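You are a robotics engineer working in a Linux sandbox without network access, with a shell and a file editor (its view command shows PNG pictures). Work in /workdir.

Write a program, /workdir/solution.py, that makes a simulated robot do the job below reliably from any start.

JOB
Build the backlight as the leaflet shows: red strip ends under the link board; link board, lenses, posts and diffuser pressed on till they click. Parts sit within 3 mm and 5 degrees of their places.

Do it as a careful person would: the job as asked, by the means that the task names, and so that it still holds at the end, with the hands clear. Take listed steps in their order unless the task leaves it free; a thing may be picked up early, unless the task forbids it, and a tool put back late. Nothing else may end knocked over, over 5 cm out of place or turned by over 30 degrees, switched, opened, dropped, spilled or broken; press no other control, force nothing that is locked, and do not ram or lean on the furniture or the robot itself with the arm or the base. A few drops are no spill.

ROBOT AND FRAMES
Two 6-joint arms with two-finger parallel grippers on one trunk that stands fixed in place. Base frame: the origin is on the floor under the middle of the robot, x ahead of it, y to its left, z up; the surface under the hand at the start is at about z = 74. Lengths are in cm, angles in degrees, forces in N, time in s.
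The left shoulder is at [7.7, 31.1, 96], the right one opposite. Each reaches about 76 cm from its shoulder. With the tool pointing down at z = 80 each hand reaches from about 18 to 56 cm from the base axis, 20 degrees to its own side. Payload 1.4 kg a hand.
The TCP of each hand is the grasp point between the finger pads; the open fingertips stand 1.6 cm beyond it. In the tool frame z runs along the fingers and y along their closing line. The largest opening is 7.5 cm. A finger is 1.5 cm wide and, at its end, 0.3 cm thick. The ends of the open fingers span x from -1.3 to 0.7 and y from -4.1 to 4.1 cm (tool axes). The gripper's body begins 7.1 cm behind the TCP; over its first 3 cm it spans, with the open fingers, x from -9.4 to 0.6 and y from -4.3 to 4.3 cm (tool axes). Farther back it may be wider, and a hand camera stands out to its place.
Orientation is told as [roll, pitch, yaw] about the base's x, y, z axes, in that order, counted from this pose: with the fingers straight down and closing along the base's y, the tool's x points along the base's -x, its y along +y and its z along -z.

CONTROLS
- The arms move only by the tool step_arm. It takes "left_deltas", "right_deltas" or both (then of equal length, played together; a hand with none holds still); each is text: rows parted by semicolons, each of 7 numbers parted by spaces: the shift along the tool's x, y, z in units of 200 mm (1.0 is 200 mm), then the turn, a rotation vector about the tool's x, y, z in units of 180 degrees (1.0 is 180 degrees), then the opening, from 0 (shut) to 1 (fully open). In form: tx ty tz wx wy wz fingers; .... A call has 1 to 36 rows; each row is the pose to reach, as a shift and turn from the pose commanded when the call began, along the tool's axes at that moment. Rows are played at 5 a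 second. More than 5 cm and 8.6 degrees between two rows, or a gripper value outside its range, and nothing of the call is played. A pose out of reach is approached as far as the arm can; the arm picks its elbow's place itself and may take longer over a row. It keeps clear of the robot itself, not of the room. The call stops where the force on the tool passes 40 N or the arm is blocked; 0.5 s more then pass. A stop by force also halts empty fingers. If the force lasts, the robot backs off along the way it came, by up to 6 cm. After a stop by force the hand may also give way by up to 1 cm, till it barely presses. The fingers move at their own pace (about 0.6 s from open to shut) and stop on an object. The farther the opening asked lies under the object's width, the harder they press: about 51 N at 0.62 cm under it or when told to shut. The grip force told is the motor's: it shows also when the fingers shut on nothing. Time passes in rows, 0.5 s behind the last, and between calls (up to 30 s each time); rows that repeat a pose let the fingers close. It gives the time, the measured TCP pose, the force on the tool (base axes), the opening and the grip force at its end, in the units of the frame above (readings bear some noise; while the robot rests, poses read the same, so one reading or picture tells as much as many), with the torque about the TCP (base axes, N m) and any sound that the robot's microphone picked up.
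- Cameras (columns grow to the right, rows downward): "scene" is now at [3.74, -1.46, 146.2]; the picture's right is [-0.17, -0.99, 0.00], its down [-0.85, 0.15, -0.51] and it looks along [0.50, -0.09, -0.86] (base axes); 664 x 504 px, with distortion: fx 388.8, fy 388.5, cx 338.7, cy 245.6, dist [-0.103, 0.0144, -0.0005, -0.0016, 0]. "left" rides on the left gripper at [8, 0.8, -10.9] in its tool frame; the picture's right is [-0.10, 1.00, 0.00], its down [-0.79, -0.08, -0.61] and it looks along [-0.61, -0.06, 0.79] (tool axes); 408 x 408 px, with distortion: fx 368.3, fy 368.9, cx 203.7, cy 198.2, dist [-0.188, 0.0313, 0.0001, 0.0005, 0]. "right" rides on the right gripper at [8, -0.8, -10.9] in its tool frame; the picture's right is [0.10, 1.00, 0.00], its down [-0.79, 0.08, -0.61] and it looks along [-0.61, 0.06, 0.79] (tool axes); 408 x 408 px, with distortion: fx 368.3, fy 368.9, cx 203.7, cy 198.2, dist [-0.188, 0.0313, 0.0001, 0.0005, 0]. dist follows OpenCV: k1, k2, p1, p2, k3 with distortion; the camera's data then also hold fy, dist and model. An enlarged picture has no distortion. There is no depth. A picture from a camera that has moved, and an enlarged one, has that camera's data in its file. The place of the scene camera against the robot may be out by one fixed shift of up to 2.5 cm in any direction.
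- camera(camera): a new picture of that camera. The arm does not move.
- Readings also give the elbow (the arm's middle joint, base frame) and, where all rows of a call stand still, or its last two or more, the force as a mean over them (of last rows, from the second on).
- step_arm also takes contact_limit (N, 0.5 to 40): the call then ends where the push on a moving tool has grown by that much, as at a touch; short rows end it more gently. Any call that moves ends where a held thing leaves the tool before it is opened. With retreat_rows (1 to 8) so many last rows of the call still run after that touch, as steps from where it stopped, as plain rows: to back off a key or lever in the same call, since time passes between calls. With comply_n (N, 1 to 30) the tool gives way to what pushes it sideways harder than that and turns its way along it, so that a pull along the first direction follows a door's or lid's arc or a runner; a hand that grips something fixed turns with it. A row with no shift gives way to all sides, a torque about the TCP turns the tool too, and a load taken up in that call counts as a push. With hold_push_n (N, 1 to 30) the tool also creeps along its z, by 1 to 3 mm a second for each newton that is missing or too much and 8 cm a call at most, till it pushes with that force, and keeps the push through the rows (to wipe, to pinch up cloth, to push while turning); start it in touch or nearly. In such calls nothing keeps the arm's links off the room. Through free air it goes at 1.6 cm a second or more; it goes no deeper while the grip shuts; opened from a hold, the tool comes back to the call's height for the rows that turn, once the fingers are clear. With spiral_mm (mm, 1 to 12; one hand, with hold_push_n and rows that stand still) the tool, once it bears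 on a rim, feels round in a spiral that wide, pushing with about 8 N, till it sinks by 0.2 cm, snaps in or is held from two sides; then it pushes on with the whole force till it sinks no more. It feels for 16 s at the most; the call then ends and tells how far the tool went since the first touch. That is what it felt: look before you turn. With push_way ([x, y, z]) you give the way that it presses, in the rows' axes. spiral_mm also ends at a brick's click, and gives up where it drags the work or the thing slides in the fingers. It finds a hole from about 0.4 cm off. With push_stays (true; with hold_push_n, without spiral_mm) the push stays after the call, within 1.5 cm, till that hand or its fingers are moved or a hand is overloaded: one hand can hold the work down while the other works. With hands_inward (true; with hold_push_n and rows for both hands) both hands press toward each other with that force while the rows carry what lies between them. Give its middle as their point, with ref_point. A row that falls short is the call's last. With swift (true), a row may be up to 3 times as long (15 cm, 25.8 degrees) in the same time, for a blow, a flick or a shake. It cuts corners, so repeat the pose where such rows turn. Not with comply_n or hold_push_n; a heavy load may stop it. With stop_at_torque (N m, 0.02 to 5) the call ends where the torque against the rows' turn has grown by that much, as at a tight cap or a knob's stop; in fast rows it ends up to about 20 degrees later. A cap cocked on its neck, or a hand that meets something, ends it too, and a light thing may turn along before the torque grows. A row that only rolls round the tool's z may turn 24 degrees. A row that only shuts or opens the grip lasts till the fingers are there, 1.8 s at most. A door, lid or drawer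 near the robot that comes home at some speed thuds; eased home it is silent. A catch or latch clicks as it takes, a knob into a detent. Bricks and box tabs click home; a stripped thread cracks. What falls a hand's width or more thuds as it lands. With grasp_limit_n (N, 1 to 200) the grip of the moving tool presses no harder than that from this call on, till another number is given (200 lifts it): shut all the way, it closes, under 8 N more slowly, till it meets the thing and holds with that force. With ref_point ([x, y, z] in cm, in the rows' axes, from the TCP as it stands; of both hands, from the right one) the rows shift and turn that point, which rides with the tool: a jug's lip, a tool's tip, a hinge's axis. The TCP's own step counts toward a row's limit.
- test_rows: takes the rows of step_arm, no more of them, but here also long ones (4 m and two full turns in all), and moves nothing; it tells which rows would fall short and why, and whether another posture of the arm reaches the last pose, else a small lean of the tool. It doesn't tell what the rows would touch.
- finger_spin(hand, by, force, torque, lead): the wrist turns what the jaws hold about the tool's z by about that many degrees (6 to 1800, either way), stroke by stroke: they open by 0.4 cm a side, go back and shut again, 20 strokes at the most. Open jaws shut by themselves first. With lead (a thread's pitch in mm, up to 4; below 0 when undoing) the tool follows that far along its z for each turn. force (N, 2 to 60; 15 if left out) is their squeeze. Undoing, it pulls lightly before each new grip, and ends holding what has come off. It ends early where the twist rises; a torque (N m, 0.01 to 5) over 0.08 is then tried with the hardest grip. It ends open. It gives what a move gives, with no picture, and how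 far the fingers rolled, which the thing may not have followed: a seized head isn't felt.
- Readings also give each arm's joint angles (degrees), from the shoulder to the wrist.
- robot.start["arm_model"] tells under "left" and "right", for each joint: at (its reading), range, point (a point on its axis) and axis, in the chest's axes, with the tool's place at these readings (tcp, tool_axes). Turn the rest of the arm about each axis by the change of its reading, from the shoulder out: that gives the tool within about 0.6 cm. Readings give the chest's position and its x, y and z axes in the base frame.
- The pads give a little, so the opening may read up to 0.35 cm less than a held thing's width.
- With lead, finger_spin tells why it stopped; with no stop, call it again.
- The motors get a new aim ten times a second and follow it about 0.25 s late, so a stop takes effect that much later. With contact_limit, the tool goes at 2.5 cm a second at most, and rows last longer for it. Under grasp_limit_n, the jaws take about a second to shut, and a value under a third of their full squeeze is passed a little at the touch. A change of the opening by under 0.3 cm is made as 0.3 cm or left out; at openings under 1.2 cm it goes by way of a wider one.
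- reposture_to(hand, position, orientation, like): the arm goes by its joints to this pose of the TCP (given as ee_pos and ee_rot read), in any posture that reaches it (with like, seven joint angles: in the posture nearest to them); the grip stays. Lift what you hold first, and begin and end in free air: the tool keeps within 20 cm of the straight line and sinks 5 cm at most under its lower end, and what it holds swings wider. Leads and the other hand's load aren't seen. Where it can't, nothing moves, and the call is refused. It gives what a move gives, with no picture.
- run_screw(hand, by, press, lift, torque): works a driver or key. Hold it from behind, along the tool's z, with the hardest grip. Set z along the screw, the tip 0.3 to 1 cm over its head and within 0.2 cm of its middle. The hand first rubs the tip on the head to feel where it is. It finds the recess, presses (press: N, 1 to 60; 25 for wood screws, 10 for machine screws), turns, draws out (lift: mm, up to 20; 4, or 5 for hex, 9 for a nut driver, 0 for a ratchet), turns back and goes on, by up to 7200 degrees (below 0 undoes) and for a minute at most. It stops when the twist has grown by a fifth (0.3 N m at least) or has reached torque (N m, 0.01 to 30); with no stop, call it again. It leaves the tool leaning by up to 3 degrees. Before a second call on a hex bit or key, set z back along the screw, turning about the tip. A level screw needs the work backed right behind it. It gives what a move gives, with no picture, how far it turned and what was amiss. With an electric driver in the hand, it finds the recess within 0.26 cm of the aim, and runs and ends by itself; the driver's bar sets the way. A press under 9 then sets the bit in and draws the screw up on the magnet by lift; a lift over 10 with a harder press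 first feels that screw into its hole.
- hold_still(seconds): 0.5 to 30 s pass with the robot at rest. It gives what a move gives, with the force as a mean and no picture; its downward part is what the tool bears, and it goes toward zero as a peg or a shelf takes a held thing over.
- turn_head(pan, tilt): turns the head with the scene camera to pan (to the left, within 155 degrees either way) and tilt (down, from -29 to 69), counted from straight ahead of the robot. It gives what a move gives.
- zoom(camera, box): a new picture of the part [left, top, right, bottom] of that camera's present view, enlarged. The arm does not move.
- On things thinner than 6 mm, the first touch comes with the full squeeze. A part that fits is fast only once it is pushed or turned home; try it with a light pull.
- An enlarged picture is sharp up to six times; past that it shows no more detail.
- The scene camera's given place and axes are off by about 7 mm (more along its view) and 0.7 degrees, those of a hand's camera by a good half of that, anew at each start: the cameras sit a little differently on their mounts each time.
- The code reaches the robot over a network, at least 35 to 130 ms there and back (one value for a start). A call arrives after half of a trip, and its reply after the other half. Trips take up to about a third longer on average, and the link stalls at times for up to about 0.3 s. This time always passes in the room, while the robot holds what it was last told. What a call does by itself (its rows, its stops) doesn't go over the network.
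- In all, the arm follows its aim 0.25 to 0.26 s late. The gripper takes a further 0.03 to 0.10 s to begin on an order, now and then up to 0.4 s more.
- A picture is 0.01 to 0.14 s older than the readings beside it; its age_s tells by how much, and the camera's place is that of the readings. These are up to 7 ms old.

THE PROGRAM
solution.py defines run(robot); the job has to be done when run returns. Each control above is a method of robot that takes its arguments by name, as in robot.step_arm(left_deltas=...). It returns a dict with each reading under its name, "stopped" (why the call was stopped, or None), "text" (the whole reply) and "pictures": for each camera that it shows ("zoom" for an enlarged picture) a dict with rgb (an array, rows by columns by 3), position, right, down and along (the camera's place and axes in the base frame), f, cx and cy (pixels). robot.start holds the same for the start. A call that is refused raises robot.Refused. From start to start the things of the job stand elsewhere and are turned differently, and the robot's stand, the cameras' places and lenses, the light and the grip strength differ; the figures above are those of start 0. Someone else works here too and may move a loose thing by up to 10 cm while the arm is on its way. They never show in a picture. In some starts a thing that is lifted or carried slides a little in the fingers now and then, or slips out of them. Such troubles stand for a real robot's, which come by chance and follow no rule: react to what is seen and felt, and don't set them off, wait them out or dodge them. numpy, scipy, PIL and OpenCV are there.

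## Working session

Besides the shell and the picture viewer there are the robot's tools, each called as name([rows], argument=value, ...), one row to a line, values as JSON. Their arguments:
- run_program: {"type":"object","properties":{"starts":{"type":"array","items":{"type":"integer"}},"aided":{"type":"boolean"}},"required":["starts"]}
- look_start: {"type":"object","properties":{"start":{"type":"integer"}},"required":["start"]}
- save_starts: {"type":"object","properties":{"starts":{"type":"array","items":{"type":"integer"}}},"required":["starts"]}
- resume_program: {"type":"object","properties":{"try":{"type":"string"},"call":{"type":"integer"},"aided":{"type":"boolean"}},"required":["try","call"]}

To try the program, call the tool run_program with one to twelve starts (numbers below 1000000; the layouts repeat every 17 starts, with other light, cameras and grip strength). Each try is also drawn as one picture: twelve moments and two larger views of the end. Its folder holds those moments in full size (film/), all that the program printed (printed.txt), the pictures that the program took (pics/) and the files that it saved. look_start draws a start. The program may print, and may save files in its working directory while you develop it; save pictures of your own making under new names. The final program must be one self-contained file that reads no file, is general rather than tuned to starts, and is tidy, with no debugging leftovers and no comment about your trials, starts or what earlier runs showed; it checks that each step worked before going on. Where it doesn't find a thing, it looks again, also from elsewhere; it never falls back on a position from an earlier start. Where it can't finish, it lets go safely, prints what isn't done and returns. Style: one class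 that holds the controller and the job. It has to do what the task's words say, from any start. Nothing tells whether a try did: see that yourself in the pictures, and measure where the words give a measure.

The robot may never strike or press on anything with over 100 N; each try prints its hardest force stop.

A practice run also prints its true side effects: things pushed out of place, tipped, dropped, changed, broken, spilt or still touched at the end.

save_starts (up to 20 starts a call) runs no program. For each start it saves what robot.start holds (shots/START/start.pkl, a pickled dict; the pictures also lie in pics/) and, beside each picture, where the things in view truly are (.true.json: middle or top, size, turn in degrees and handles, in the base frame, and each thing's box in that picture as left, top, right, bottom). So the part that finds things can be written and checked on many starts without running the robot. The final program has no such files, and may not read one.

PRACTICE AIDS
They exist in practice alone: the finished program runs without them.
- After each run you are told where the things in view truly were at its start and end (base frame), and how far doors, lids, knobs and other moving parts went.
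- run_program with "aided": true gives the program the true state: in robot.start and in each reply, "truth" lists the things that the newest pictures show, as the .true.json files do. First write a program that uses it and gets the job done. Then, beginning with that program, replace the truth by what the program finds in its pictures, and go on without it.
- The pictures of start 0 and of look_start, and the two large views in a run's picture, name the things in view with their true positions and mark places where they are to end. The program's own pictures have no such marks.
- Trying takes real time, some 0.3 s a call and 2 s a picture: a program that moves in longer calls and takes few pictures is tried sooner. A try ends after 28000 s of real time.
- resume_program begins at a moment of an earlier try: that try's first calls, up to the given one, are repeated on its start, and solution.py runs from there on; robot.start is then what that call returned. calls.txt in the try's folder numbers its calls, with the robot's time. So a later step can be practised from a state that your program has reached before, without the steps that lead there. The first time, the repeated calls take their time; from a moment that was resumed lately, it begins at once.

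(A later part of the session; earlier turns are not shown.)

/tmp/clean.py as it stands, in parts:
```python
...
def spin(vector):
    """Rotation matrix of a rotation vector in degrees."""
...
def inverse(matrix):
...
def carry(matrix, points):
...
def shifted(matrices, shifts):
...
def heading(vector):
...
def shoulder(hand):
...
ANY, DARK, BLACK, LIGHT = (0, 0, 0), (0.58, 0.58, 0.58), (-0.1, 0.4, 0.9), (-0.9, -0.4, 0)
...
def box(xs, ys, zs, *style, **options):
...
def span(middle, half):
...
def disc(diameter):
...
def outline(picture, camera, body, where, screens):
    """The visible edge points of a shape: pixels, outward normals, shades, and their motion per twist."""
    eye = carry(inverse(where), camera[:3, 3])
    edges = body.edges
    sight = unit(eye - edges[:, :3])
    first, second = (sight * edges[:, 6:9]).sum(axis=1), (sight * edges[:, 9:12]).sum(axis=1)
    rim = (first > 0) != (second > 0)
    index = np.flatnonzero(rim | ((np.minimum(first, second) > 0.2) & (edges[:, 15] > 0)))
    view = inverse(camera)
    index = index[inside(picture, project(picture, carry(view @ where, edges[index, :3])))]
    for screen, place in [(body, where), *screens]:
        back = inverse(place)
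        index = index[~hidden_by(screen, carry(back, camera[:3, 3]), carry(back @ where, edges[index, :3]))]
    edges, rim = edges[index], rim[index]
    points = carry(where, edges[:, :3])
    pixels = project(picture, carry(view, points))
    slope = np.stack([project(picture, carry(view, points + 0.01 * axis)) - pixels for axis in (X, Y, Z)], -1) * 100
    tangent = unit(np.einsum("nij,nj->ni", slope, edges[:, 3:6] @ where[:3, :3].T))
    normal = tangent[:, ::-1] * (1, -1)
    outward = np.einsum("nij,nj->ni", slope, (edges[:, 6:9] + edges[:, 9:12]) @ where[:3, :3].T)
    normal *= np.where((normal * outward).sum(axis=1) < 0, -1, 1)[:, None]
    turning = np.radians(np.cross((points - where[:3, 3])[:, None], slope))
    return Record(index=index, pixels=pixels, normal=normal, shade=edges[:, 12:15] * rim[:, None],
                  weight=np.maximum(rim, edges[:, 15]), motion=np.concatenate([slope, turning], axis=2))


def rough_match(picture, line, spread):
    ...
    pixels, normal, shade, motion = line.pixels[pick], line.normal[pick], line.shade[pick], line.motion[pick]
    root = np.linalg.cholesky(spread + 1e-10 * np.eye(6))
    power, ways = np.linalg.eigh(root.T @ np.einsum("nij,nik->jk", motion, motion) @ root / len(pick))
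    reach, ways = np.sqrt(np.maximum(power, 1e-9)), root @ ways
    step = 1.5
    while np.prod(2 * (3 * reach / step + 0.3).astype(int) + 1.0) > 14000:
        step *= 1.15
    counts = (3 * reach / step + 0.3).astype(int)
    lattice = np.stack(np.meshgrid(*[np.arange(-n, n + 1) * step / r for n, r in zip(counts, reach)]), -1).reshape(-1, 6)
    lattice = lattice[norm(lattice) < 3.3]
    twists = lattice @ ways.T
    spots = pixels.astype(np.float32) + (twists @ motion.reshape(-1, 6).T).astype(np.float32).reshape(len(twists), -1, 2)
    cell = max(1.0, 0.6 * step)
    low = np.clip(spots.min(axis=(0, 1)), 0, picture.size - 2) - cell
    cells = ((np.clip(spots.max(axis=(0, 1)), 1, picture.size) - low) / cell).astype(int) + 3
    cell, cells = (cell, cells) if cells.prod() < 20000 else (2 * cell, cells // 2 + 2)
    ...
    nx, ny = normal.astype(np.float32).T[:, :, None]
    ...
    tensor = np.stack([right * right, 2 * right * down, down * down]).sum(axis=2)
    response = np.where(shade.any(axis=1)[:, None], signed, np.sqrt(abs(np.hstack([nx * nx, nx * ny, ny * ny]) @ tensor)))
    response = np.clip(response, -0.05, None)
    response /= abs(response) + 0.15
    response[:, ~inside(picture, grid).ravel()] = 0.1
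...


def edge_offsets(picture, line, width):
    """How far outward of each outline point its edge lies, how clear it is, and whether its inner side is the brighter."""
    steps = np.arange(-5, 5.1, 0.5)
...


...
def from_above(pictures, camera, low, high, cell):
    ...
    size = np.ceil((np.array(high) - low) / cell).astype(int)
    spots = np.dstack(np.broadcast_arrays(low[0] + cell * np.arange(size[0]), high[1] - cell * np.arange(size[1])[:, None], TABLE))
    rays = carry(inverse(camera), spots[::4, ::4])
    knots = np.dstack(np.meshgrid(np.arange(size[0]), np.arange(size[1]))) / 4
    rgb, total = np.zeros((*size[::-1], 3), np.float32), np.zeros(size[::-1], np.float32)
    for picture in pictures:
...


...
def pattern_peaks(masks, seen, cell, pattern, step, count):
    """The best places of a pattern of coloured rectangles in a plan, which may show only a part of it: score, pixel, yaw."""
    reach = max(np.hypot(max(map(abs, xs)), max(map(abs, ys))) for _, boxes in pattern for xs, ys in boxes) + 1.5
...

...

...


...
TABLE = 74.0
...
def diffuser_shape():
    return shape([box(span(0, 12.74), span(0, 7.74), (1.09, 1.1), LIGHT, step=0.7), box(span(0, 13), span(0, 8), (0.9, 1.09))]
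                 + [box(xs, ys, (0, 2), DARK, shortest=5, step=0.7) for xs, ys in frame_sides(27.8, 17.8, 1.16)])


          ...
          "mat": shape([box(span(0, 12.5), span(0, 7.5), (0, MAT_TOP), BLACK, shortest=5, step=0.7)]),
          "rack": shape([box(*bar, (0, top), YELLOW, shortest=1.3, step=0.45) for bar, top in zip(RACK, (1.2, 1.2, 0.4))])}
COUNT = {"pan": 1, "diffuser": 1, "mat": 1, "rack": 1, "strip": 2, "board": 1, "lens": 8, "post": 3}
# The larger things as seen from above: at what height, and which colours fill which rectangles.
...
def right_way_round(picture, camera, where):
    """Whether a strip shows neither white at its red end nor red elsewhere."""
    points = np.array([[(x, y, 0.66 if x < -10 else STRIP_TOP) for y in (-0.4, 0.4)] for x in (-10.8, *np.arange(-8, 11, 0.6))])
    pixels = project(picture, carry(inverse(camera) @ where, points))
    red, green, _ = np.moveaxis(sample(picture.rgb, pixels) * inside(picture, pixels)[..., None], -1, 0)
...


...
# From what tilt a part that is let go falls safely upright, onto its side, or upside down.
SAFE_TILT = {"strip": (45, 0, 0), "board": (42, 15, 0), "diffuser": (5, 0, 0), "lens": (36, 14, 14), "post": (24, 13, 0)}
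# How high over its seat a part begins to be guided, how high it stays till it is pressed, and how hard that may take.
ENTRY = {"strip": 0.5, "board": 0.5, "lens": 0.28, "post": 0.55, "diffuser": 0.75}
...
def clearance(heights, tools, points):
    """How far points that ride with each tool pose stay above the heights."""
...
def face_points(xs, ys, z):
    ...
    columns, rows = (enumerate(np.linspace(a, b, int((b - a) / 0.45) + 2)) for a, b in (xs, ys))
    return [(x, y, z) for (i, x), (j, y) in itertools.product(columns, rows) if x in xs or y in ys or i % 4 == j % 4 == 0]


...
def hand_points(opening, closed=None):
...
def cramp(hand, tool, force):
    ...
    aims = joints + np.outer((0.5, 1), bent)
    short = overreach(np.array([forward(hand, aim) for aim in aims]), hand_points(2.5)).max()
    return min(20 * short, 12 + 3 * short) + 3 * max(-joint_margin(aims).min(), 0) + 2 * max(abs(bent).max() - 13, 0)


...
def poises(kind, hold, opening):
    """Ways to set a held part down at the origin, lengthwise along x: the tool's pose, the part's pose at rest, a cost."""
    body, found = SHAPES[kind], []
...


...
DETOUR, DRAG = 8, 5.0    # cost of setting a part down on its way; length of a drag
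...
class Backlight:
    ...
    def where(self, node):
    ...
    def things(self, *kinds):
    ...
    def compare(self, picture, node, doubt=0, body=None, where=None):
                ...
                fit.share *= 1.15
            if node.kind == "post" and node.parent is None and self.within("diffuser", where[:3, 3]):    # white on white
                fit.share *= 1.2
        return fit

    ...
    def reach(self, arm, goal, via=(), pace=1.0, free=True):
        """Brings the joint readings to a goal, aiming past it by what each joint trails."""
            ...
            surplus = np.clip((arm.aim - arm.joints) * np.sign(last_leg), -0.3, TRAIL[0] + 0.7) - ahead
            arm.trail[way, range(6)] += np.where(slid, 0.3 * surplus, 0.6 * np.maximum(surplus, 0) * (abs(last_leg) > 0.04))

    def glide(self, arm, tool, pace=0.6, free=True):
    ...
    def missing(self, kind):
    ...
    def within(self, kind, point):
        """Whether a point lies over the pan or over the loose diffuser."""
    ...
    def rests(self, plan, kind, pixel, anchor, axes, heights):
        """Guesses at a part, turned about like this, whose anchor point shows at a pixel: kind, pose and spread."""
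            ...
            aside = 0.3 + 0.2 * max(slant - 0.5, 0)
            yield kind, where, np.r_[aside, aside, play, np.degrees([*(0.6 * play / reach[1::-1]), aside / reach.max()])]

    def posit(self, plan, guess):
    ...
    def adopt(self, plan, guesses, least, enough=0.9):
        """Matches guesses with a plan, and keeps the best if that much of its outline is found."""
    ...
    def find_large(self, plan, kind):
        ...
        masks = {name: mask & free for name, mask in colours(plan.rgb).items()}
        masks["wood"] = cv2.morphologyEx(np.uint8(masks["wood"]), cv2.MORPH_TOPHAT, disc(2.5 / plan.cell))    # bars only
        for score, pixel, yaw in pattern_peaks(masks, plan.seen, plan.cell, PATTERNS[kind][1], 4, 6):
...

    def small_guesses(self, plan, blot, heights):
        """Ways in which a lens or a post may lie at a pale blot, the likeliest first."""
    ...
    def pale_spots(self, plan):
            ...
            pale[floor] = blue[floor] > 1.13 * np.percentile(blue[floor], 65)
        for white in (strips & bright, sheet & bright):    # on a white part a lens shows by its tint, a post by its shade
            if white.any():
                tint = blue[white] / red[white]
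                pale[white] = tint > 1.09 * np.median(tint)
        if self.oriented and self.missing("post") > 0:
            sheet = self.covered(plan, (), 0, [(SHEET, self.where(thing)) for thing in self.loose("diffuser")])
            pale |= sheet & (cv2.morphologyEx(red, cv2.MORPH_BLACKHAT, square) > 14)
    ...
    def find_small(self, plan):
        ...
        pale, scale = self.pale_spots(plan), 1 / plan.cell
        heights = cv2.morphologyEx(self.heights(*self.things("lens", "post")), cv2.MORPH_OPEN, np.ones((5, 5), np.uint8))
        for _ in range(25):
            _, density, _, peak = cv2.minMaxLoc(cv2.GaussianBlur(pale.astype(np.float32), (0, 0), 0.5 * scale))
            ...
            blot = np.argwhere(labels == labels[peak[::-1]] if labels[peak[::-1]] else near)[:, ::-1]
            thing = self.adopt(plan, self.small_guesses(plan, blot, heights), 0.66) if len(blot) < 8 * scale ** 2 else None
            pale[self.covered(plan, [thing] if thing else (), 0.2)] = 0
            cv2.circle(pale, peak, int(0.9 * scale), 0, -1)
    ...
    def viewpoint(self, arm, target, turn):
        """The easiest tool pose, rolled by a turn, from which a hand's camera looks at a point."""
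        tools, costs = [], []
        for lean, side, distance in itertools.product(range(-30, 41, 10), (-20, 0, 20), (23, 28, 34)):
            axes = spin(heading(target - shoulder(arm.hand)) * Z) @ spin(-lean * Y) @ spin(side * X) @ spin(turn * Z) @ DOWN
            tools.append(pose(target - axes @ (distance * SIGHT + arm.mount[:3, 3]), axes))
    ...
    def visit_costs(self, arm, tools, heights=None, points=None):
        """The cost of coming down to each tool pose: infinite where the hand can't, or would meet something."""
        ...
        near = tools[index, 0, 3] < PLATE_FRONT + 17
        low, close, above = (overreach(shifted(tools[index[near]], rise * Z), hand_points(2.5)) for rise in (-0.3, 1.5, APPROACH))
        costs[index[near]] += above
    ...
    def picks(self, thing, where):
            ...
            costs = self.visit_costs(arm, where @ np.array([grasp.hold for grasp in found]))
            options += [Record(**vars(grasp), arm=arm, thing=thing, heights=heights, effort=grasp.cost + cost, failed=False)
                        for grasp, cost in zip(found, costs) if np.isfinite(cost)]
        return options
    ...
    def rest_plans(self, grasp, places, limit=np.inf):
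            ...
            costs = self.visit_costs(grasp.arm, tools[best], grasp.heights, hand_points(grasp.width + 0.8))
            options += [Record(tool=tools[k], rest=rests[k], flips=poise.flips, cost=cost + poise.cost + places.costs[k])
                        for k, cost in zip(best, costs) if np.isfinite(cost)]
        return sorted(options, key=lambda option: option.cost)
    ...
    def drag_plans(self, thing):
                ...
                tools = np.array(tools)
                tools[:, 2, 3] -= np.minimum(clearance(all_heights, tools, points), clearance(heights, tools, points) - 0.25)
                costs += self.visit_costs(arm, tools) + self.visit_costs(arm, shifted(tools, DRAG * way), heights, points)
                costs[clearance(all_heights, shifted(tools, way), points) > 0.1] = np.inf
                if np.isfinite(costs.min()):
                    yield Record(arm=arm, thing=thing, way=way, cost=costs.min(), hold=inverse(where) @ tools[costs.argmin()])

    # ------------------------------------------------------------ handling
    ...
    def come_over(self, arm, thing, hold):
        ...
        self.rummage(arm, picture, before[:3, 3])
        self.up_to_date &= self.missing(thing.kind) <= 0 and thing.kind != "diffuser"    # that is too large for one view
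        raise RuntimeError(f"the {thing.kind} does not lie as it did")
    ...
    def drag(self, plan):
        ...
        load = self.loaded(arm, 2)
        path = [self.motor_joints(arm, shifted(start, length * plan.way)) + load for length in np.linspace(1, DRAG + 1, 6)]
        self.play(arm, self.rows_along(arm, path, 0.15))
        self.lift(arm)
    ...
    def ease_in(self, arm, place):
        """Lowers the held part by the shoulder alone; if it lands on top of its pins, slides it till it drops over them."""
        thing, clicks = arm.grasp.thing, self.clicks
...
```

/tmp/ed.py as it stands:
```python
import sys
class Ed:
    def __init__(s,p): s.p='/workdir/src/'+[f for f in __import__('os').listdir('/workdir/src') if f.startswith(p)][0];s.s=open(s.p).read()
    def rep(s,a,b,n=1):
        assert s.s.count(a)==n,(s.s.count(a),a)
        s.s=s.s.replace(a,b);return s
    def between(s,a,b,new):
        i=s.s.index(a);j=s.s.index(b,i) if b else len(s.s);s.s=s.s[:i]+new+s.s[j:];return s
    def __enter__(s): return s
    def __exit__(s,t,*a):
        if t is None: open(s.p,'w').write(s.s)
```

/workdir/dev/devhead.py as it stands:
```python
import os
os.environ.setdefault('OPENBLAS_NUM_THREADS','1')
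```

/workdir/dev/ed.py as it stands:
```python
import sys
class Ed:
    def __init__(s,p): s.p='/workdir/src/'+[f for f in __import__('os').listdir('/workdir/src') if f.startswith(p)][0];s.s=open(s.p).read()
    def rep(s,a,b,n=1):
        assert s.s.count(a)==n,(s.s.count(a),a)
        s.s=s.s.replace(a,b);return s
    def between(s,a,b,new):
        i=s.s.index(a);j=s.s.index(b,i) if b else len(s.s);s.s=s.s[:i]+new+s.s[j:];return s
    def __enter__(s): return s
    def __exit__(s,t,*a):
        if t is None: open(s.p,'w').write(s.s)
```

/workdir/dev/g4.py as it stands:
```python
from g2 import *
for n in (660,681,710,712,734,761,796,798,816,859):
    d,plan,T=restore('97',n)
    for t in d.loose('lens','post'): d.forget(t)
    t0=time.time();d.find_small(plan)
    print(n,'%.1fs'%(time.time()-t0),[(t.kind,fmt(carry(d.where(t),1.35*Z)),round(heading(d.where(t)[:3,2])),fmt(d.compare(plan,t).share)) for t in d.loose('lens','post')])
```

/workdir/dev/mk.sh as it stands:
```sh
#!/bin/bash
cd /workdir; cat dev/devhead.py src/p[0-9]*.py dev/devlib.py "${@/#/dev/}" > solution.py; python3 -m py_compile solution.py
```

```bash
cd /workdir/dev; export PYTHONPATH=$PYTHONPATH:.; python3 - <<'E'
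from ed import Ed
with Ed('p1') as e:
    e.rep('''    return Record(index=index, pixels=pixels,''','''    return Record(pixels=pixels,''')
    e.rep('''    lattice = np.stack(np.meshgrid(*[np.arange(-n, n + 1) * step / r for n, r in zip(counts, reach)]), -1).reshape(-1, 6)
''','''    marks = [np.arange(-n, n + 1) * step / r for n, r in zip(counts, reach)]
    lattice = np.stack(np.meshgrid(*marks), -1).reshape(-1, 6)
''')
    e.rep('''    spots = pixels.astype(np.float32) + (twists @ motion.reshape(-1, 6).T).astype(np.float32).reshape(len(twists), -1, 2)
''','''    spots = np.float32(pixels) + np.float32(twists @ motion.reshape(-1, 6).T).reshape(len(twists), -1, 2)
''')
    e.rep('''    response = np.where(shade.any(axis=1)[:, None], signed, np.sqrt(abs(np.hstack([nx * nx, nx * ny, ny * ny]) @ tensor)))
    response = np.clip(response, -0.05, None)
''','''    unsigned = np.sqrt(abs(np.hstack([nx * nx, nx * ny, ny * ny]) @ tensor))
    response = np.clip(np.where(shade.any(axis=1)[:, None], signed, unsigned), -0.05, None)
''')
    e.rep('how clear it is, and whether its inner side is the brighter.','how clear it is, and which side is the brighter.')
    e.rep('''    spots = np.dstack(np.broadcast_arrays(low[0] + cell * np.arange(size[0]), high[1] - cell * np.arange(size[1])[:, None], TABLE))
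    rays = carry(inverse(camera), spots[::4, ::4])
    knots = np.dstack(np.meshgrid(np.arange(size[0]), np.arange(size[1]))) / 4
''','''    columns, rows = np.meshgrid(np.arange(size[0]), np.arange(size[1]))
    spots = np.dstack(np.broadcast_arrays(low[0] + cell * columns, high[1] - cell * rows, TABLE))
    rays, knots = carry(inverse(camera), spots[::4, ::4]), np.dstack([columns, rows]) / 4
''')
    e.rep('The best places of a pattern of coloured rectangles in a plan, which may show only a part of it: score, pixel, yaw.','Best places of a pattern of coloured rectangles in a plan that may show only part of it: score, pixel, yaw.')
with Ed('p2') as e:
    e.rep('''(1.09, 1.1), LIGHT, step=0.7), box(span(0, 13)''','''(1.09, 1.1), LIGHT, step=0.7),
                  box(span(0, 13)''')
    e.rep('''shortest=1.3, step=0.45) for bar, top in zip''','''shortest=1.3, step=0.45)
                         for bar, top in zip''')
    e.rep('''for y in (-0.4, 0.4)] for x in (-10.8,''','''for y in (-0.4, 0.4)]
                       for x in (-10.8,''')
    e.rep('''"diffuser": (5, 0, 0), "lens": (36''','''"diffuser": (5, 0, 0),
             "lens": (36''')
    e.rep('''itertools.product(columns, rows) if x in xs''','''itertools.product(columns, rows)
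            if x in xs''')
    e.rep("lengthwise along x: the tool's pose, the part's pose at rest, a cost.","lengthwise along x: the tool's pose, the pose at rest, a cost.")
with Ed('p3') as e:
    e.rep('''            if node.kind == "post" and node.parent is None and self.within("diffuser", where[:3, 3]):    # white on white
                fit.share *= 1.2
''','''            if node.kind == "post" and node.parent is None and self.within("diffuser", where[:3, 3]):
                fit.share *= 1.2    # white on white, its outline is faint
''')
    e.rep('''            arm.trail[way, range(6)] += np.where(slid, 0.3 * surplus, 0.6 * np.maximum(surplus, 0) * (abs(last_leg) > 0.04))
''','''            stuck = 0.6 * np.maximum(surplus, 0) * (abs(last_leg) > 0.04)
            arm.trail[way, range(6)] += np.where(slid, 0.3 * surplus, stuck)
''')
with Ed('p4') as e:
    e.rep('''            yield kind, where, np.r_[aside, aside, play, np.degrees([*(0.6 * play / reach[1::-1]), aside / reach.max()])]
''','''            angles = np.degrees([*(0.6 * play / reach[1::-1]), aside / reach.max()])
            yield kind, where, np.r_[aside, aside, play, angles]
''')
    e.rep('disc(2.5 / plan.cell))    # bars only','disc(2.5 / plan.cell))    # bars')
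    e.rep('''    # on a white part a lens shows by its tint, a post by its shade
''','''    # on a white part a lens shows by its tint
''')
    e.rep('''        if self.oriented and self.missing("post") > 0:
''','''        if self.oriented and self.missing("post") > 0:    # and a post by its shade
''')
    e.rep('''        heights = cv2.morphologyEx(self.heights(*self.things("lens", "post")), cv2.MORPH_OPEN, np.ones((5, 5), np.uint8))
''','''        heights = self.heights(*self.things("lens", "post"))
        heights = cv2.morphologyEx(heights, cv2.MORPH_OPEN, np.ones((5, 5), np.uint8))
''')
    e.rep('''            thing = self.adopt(plan, self.small_guesses(plan, blot, heights), 0.66) if len(blot) < 8 * scale ** 2 else None
''','''            guesses = self.small_guesses(plan, blot, heights) if len(blot) < 8 * scale ** 2 else ()
            thing = self.adopt(plan, guesses, 0.66)
''')
    e.rep('''        tools, costs = [], []
        for lean, side, distance in''','''        tools, costs, outward = [], [], spin(heading(target - shoulder(arm.hand)) * Z)
        for lean, side, distance in''')
    e.rep('''            axes = spin(heading(target - shoulder(arm.hand)) * Z) @ spin(-lean * Y) @ spin(side * X)''','''            axes = outward @ spin(-lean * Y) @ spin(side * X)''')
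with Ed('p5') as e:
    e.rep('''hand_points(2.5)) for rise in (-0.3''','''hand_points(2.5))
                             for rise in (-0.3''')
    e.rep('''heights=heights, effort=grasp.cost + cost, failed=False)
                        for grasp, cost in''','''heights=heights, effort=grasp.cost + cost,
                               failed=False) for grasp, cost in''')
    e.rep('''            options += [Record(tool=tools[k], rest=rests[k], flips=poise.flips, cost=cost + poise.cost + places.costs[k])
                        for k, cost in zip(best, costs) if np.isfinite(cost)]''','''            options += [Record(tool=tools[k], rest=rests[k], flips=poise.flips, cost=cost)
                        for k, cost in zip(best, costs + poise.cost + places.costs[best]) if np.isfinite(cost)]''')
    e.rep('''np.minimum(clearance(all_heights, tools, points), clearance(heights, tools, points) - 0.25)
                costs += self.visit_costs(arm, tools) + self.visit_costs(arm, shifted(tools, DRAG * way), heights, points)
''','''np.minimum(clearance(all_heights, tools, points),
                                             clearance(heights, tools, points) - 0.25)
                costs += self.visit_costs(arm, tools)
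                costs += self.visit_costs(arm, shifted(tools, DRAG * way), heights, points)
''')
    e.rep('''                    yield Record(arm=arm, thing=thing, way=way, cost=costs.min(), hold=inverse(where) @ tools[costs.argmin()])
''','''                    hold = inverse(where) @ tools[costs.argmin()]
                    yield Record(arm=arm, thing=thing, way=way, cost=costs.min(), hold=hold)
''')
with Ed('p6') as e:
    e.rep('''"diffuser"    # that is too large for one view''','''"diffuser"    # too large for one view''')
    e.rep('''+ load for length in np.linspace(1''','''+ load
                for length in np.linspace(1''')
    e.rep('Lowers the held part by the shoulder alone; if it lands on top of its pins, slides it till it drops over them.','Lowers the held part by the shoulder alone; if it lands on its pins, slides it till it drops over them.')
E
python3 final.py /tmp/clean.py; python3 unused.py /tmp/clean.py | tail -2; awk 'length>120{print FNR": "$0}' /tmp/clean.py; cat mock.py | head -60; cat mockall.sh
```

```text
unused local miss {'self'}
long 0 120
from off import *
from d3 import load
import copy,warnings
warnings.simplefilter('ignore',DeprecationWarning)
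class Mock:
    Refused=KeyError
    def __init__(s,d,start):
        s.start=start;s.d=d;s.r=dict(d.reply);s.cmd={h:d.read_tool(h) for h in SIDE};s.t=0;s.calls=0;s.pics=0;s.warn=[]
    def out(s,**k):
        r=dict(s.r,time_s=s.t,stopped=None,heard=None,text="",**k);return r
    def step_arm(s,**k):
        (key,txt),=k.items();h=key[:-7];rows=np.array([[float(x) for x in r.split()] for r in txt.split(';')]);prev=s.cmd[h];a=s.d.arms[h]
        assert len(rows)<=36
        for r in rows:
            T=s.cmd[h]@pose(r[:3]*20,spin(r[3:6]*180));st=inverse(prev)@T
            if norm(st[:3,3])>5 or norm(spin_of(st))>8.6: raise KeyError('row too long %s %s'%(norm(st[:3,3]),norm(spin_of(st))))
            j=solve_joints(h,T)
            if joint_margin(j)<0: s.warn.append('limit %s %s'%(h,j))
            W=s.d.footing(a)@forward(h,j+s.d.joint_errors(a,j))
            if overreach(shifted(W,.7*X),s.d.bulk(a))>0: s.warn.append('plate %s %s'%(h,W[:3,3]))
            if not s.d.pushing and clearance(s.d.ground+(s.d.ground<75)*-5,W,s.d.bulk(a))<0: s.warn.append('tall %s %s'%(h,W[:3,3]))
            prev=T
        s.cmd[h]=T;s.t+=len(rows)/5+.7;s.calls+=1
        j=solve_joints(h,T)
        if not s.d.pushing: s.r[h+'_ee_pos']=T[:3,3];s.r[h+'_ee_rot']=Rotation.from_matrix(T[:3,:3]@DOWN).as_euler('xyz',degrees=True)
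        w=rows[-1,6]*7.5;s.r[h+'_width']=max(w,s.d.between.get(h,0)-.1)
        r=s.out()
        if s.d.pushing>10: r['heard']='snap'
        return r
    def turn_head(s,**k): return s.out()
class Sim(Backlight):
    pushing=0;between={}
    def survey(s): 
        for a in s.arms.values(): s.park(a)
        s.up_to_date=True;s.robot.pics+=6;return False
    def snap(s,*a): s.robot.pics+=1
    def take_in(s,p,*b): return s.things()
    def observe(s,*a,**k): return True
    def compare(s,*a,**k): return None
    def view_of_pan(s): return None
    def inspect(s): pass
    def rummage(s,*a): pass
    def peer(s,*a): pass
    def push(s,a,f,rows=3):
        s.pushing=f+1e-3;Backlight.push(s,a,f,rows);s.pushing=0
    def pick(s,g): s.between={g.arm.hand:g.width};s.story.append('%s%s%.0f%s'%(g.thing.kind[0],g.arm.hand[0].upper(),g.effort,'t'*int(g.thin)));Backlight.pick(s,g)
    def let_go(s,a,g): Backlight.let_go(s,a,g);s.between={}
    def put_down(s,a,p): s.story.append('v%d@%.1f'%(p.flips,carry(p.rest,SHAPES[a.grasp.thing.kind].corners)[:,2].min()-74));Backlight.put_down(s,a,p)
    def drag(s,p):
        W=s.where(p.thing);s.story.append('DRAG');Backlight.drag(s,p);s.new_thing(p.thing.kind,shifted(W,DRAG*p.way),[.1]*6)
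    def note(s,t): s.story.append('<%s>'%t)
    def install(s,a,seat,turn): Backlight.install(s,a,seat,turn);s.story.append('|')
def loadc(run_,st):
    f='/tmp/surv_%d_%d.pk'%(run_,st)
    if not os.path.exists(f):
        d,T=load(run_,st);d.survey();del d.park;start=d.robot.start;d.robot=None;d.numbers=None;pickle.dump((d.__dict__,start),open(f,'wb'))
    D,start=pickle.load(open(f,'rb'));d=Sim.__new__(Sim);d.__dict__.update(D);d.numbers=itertools.count(1000);d.robot=Mock(d,start);d.story=[]
    for a in d.arms.values(): a.trail*=0;a.aim=a.joints
    return d
if __name__=='__main__':
cd /workdir/dev; python3 mock.py q 8:1,7,8,12 9:15 > /tmp/r1.txt 2>&1 & python3 mock.py q 9:0,3,5,9,10,13 > /tmp/r2.txt 2>&1; wait; cat /tmp/r1.txt /tmp/r2.txt | sed -E 's/(<[^>]*> )\1+/\1.. /g' | cut -c1-${1:-420}
```

```bash
cd /workdir/dev; export PYTHONPATH=$PYTHONPATH:.; (python3 mock.py q 29:73 2>&1 | cut -c1-500 &  python3 d3.py q 32:85,88,97 2>&1 | cut -c1-200; wait); python3 g4.py | head -4; bash mk.sh; rm -rf src_033; cp -r ../src src_033
```

```text
73 cpu 66 t 623 calls 313 pics 186 sL2 | sL9 | bL1 | lL0 | lR0 | lR1 | lR2 | lL0 | lL0 | lL1 | lR2 | pL3 v0@0.0 pL0 | pL0 v1@0.0 pL4 v0@0.0 pL1 | pL15 v1@0.0 pR3 v0@0.0 pR0 | dR0 | <the backlight is built> 0 []
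85 26.0s
    {} 
88 27.1s
    {'post': -1} post [41.6, -15.7, 75.6] err [-8.23 -4.47  0.12] tilt 90/0 ax 90
97 37.1s
    {} post [54.9, 43.6, 75.2] err [0.43 0.08 0.  ] tilt 90/90 ax 92
     post [53.1, 27.2, 75.2] err [0.27 0.07 0.01] tilt 90/90 ax 89
     post [56.5, 24.4, 75.2] err [ 0.21 -0.05  0.05] tilt 89/90 ax 91
660 0.6s [('post', '[43.97 -44.20 75.64]', -123, '0.72')]
681 0.5s [('post', '[44.63 -43.83 75.72]', -36, '0.71')]
710 0.5s [('post', '[44.66 -43.82 75.58]', -34, '0.75')]
712 0.5s [('post', '[44.76 -44.11 75.68]', -25, '0.76')]
```

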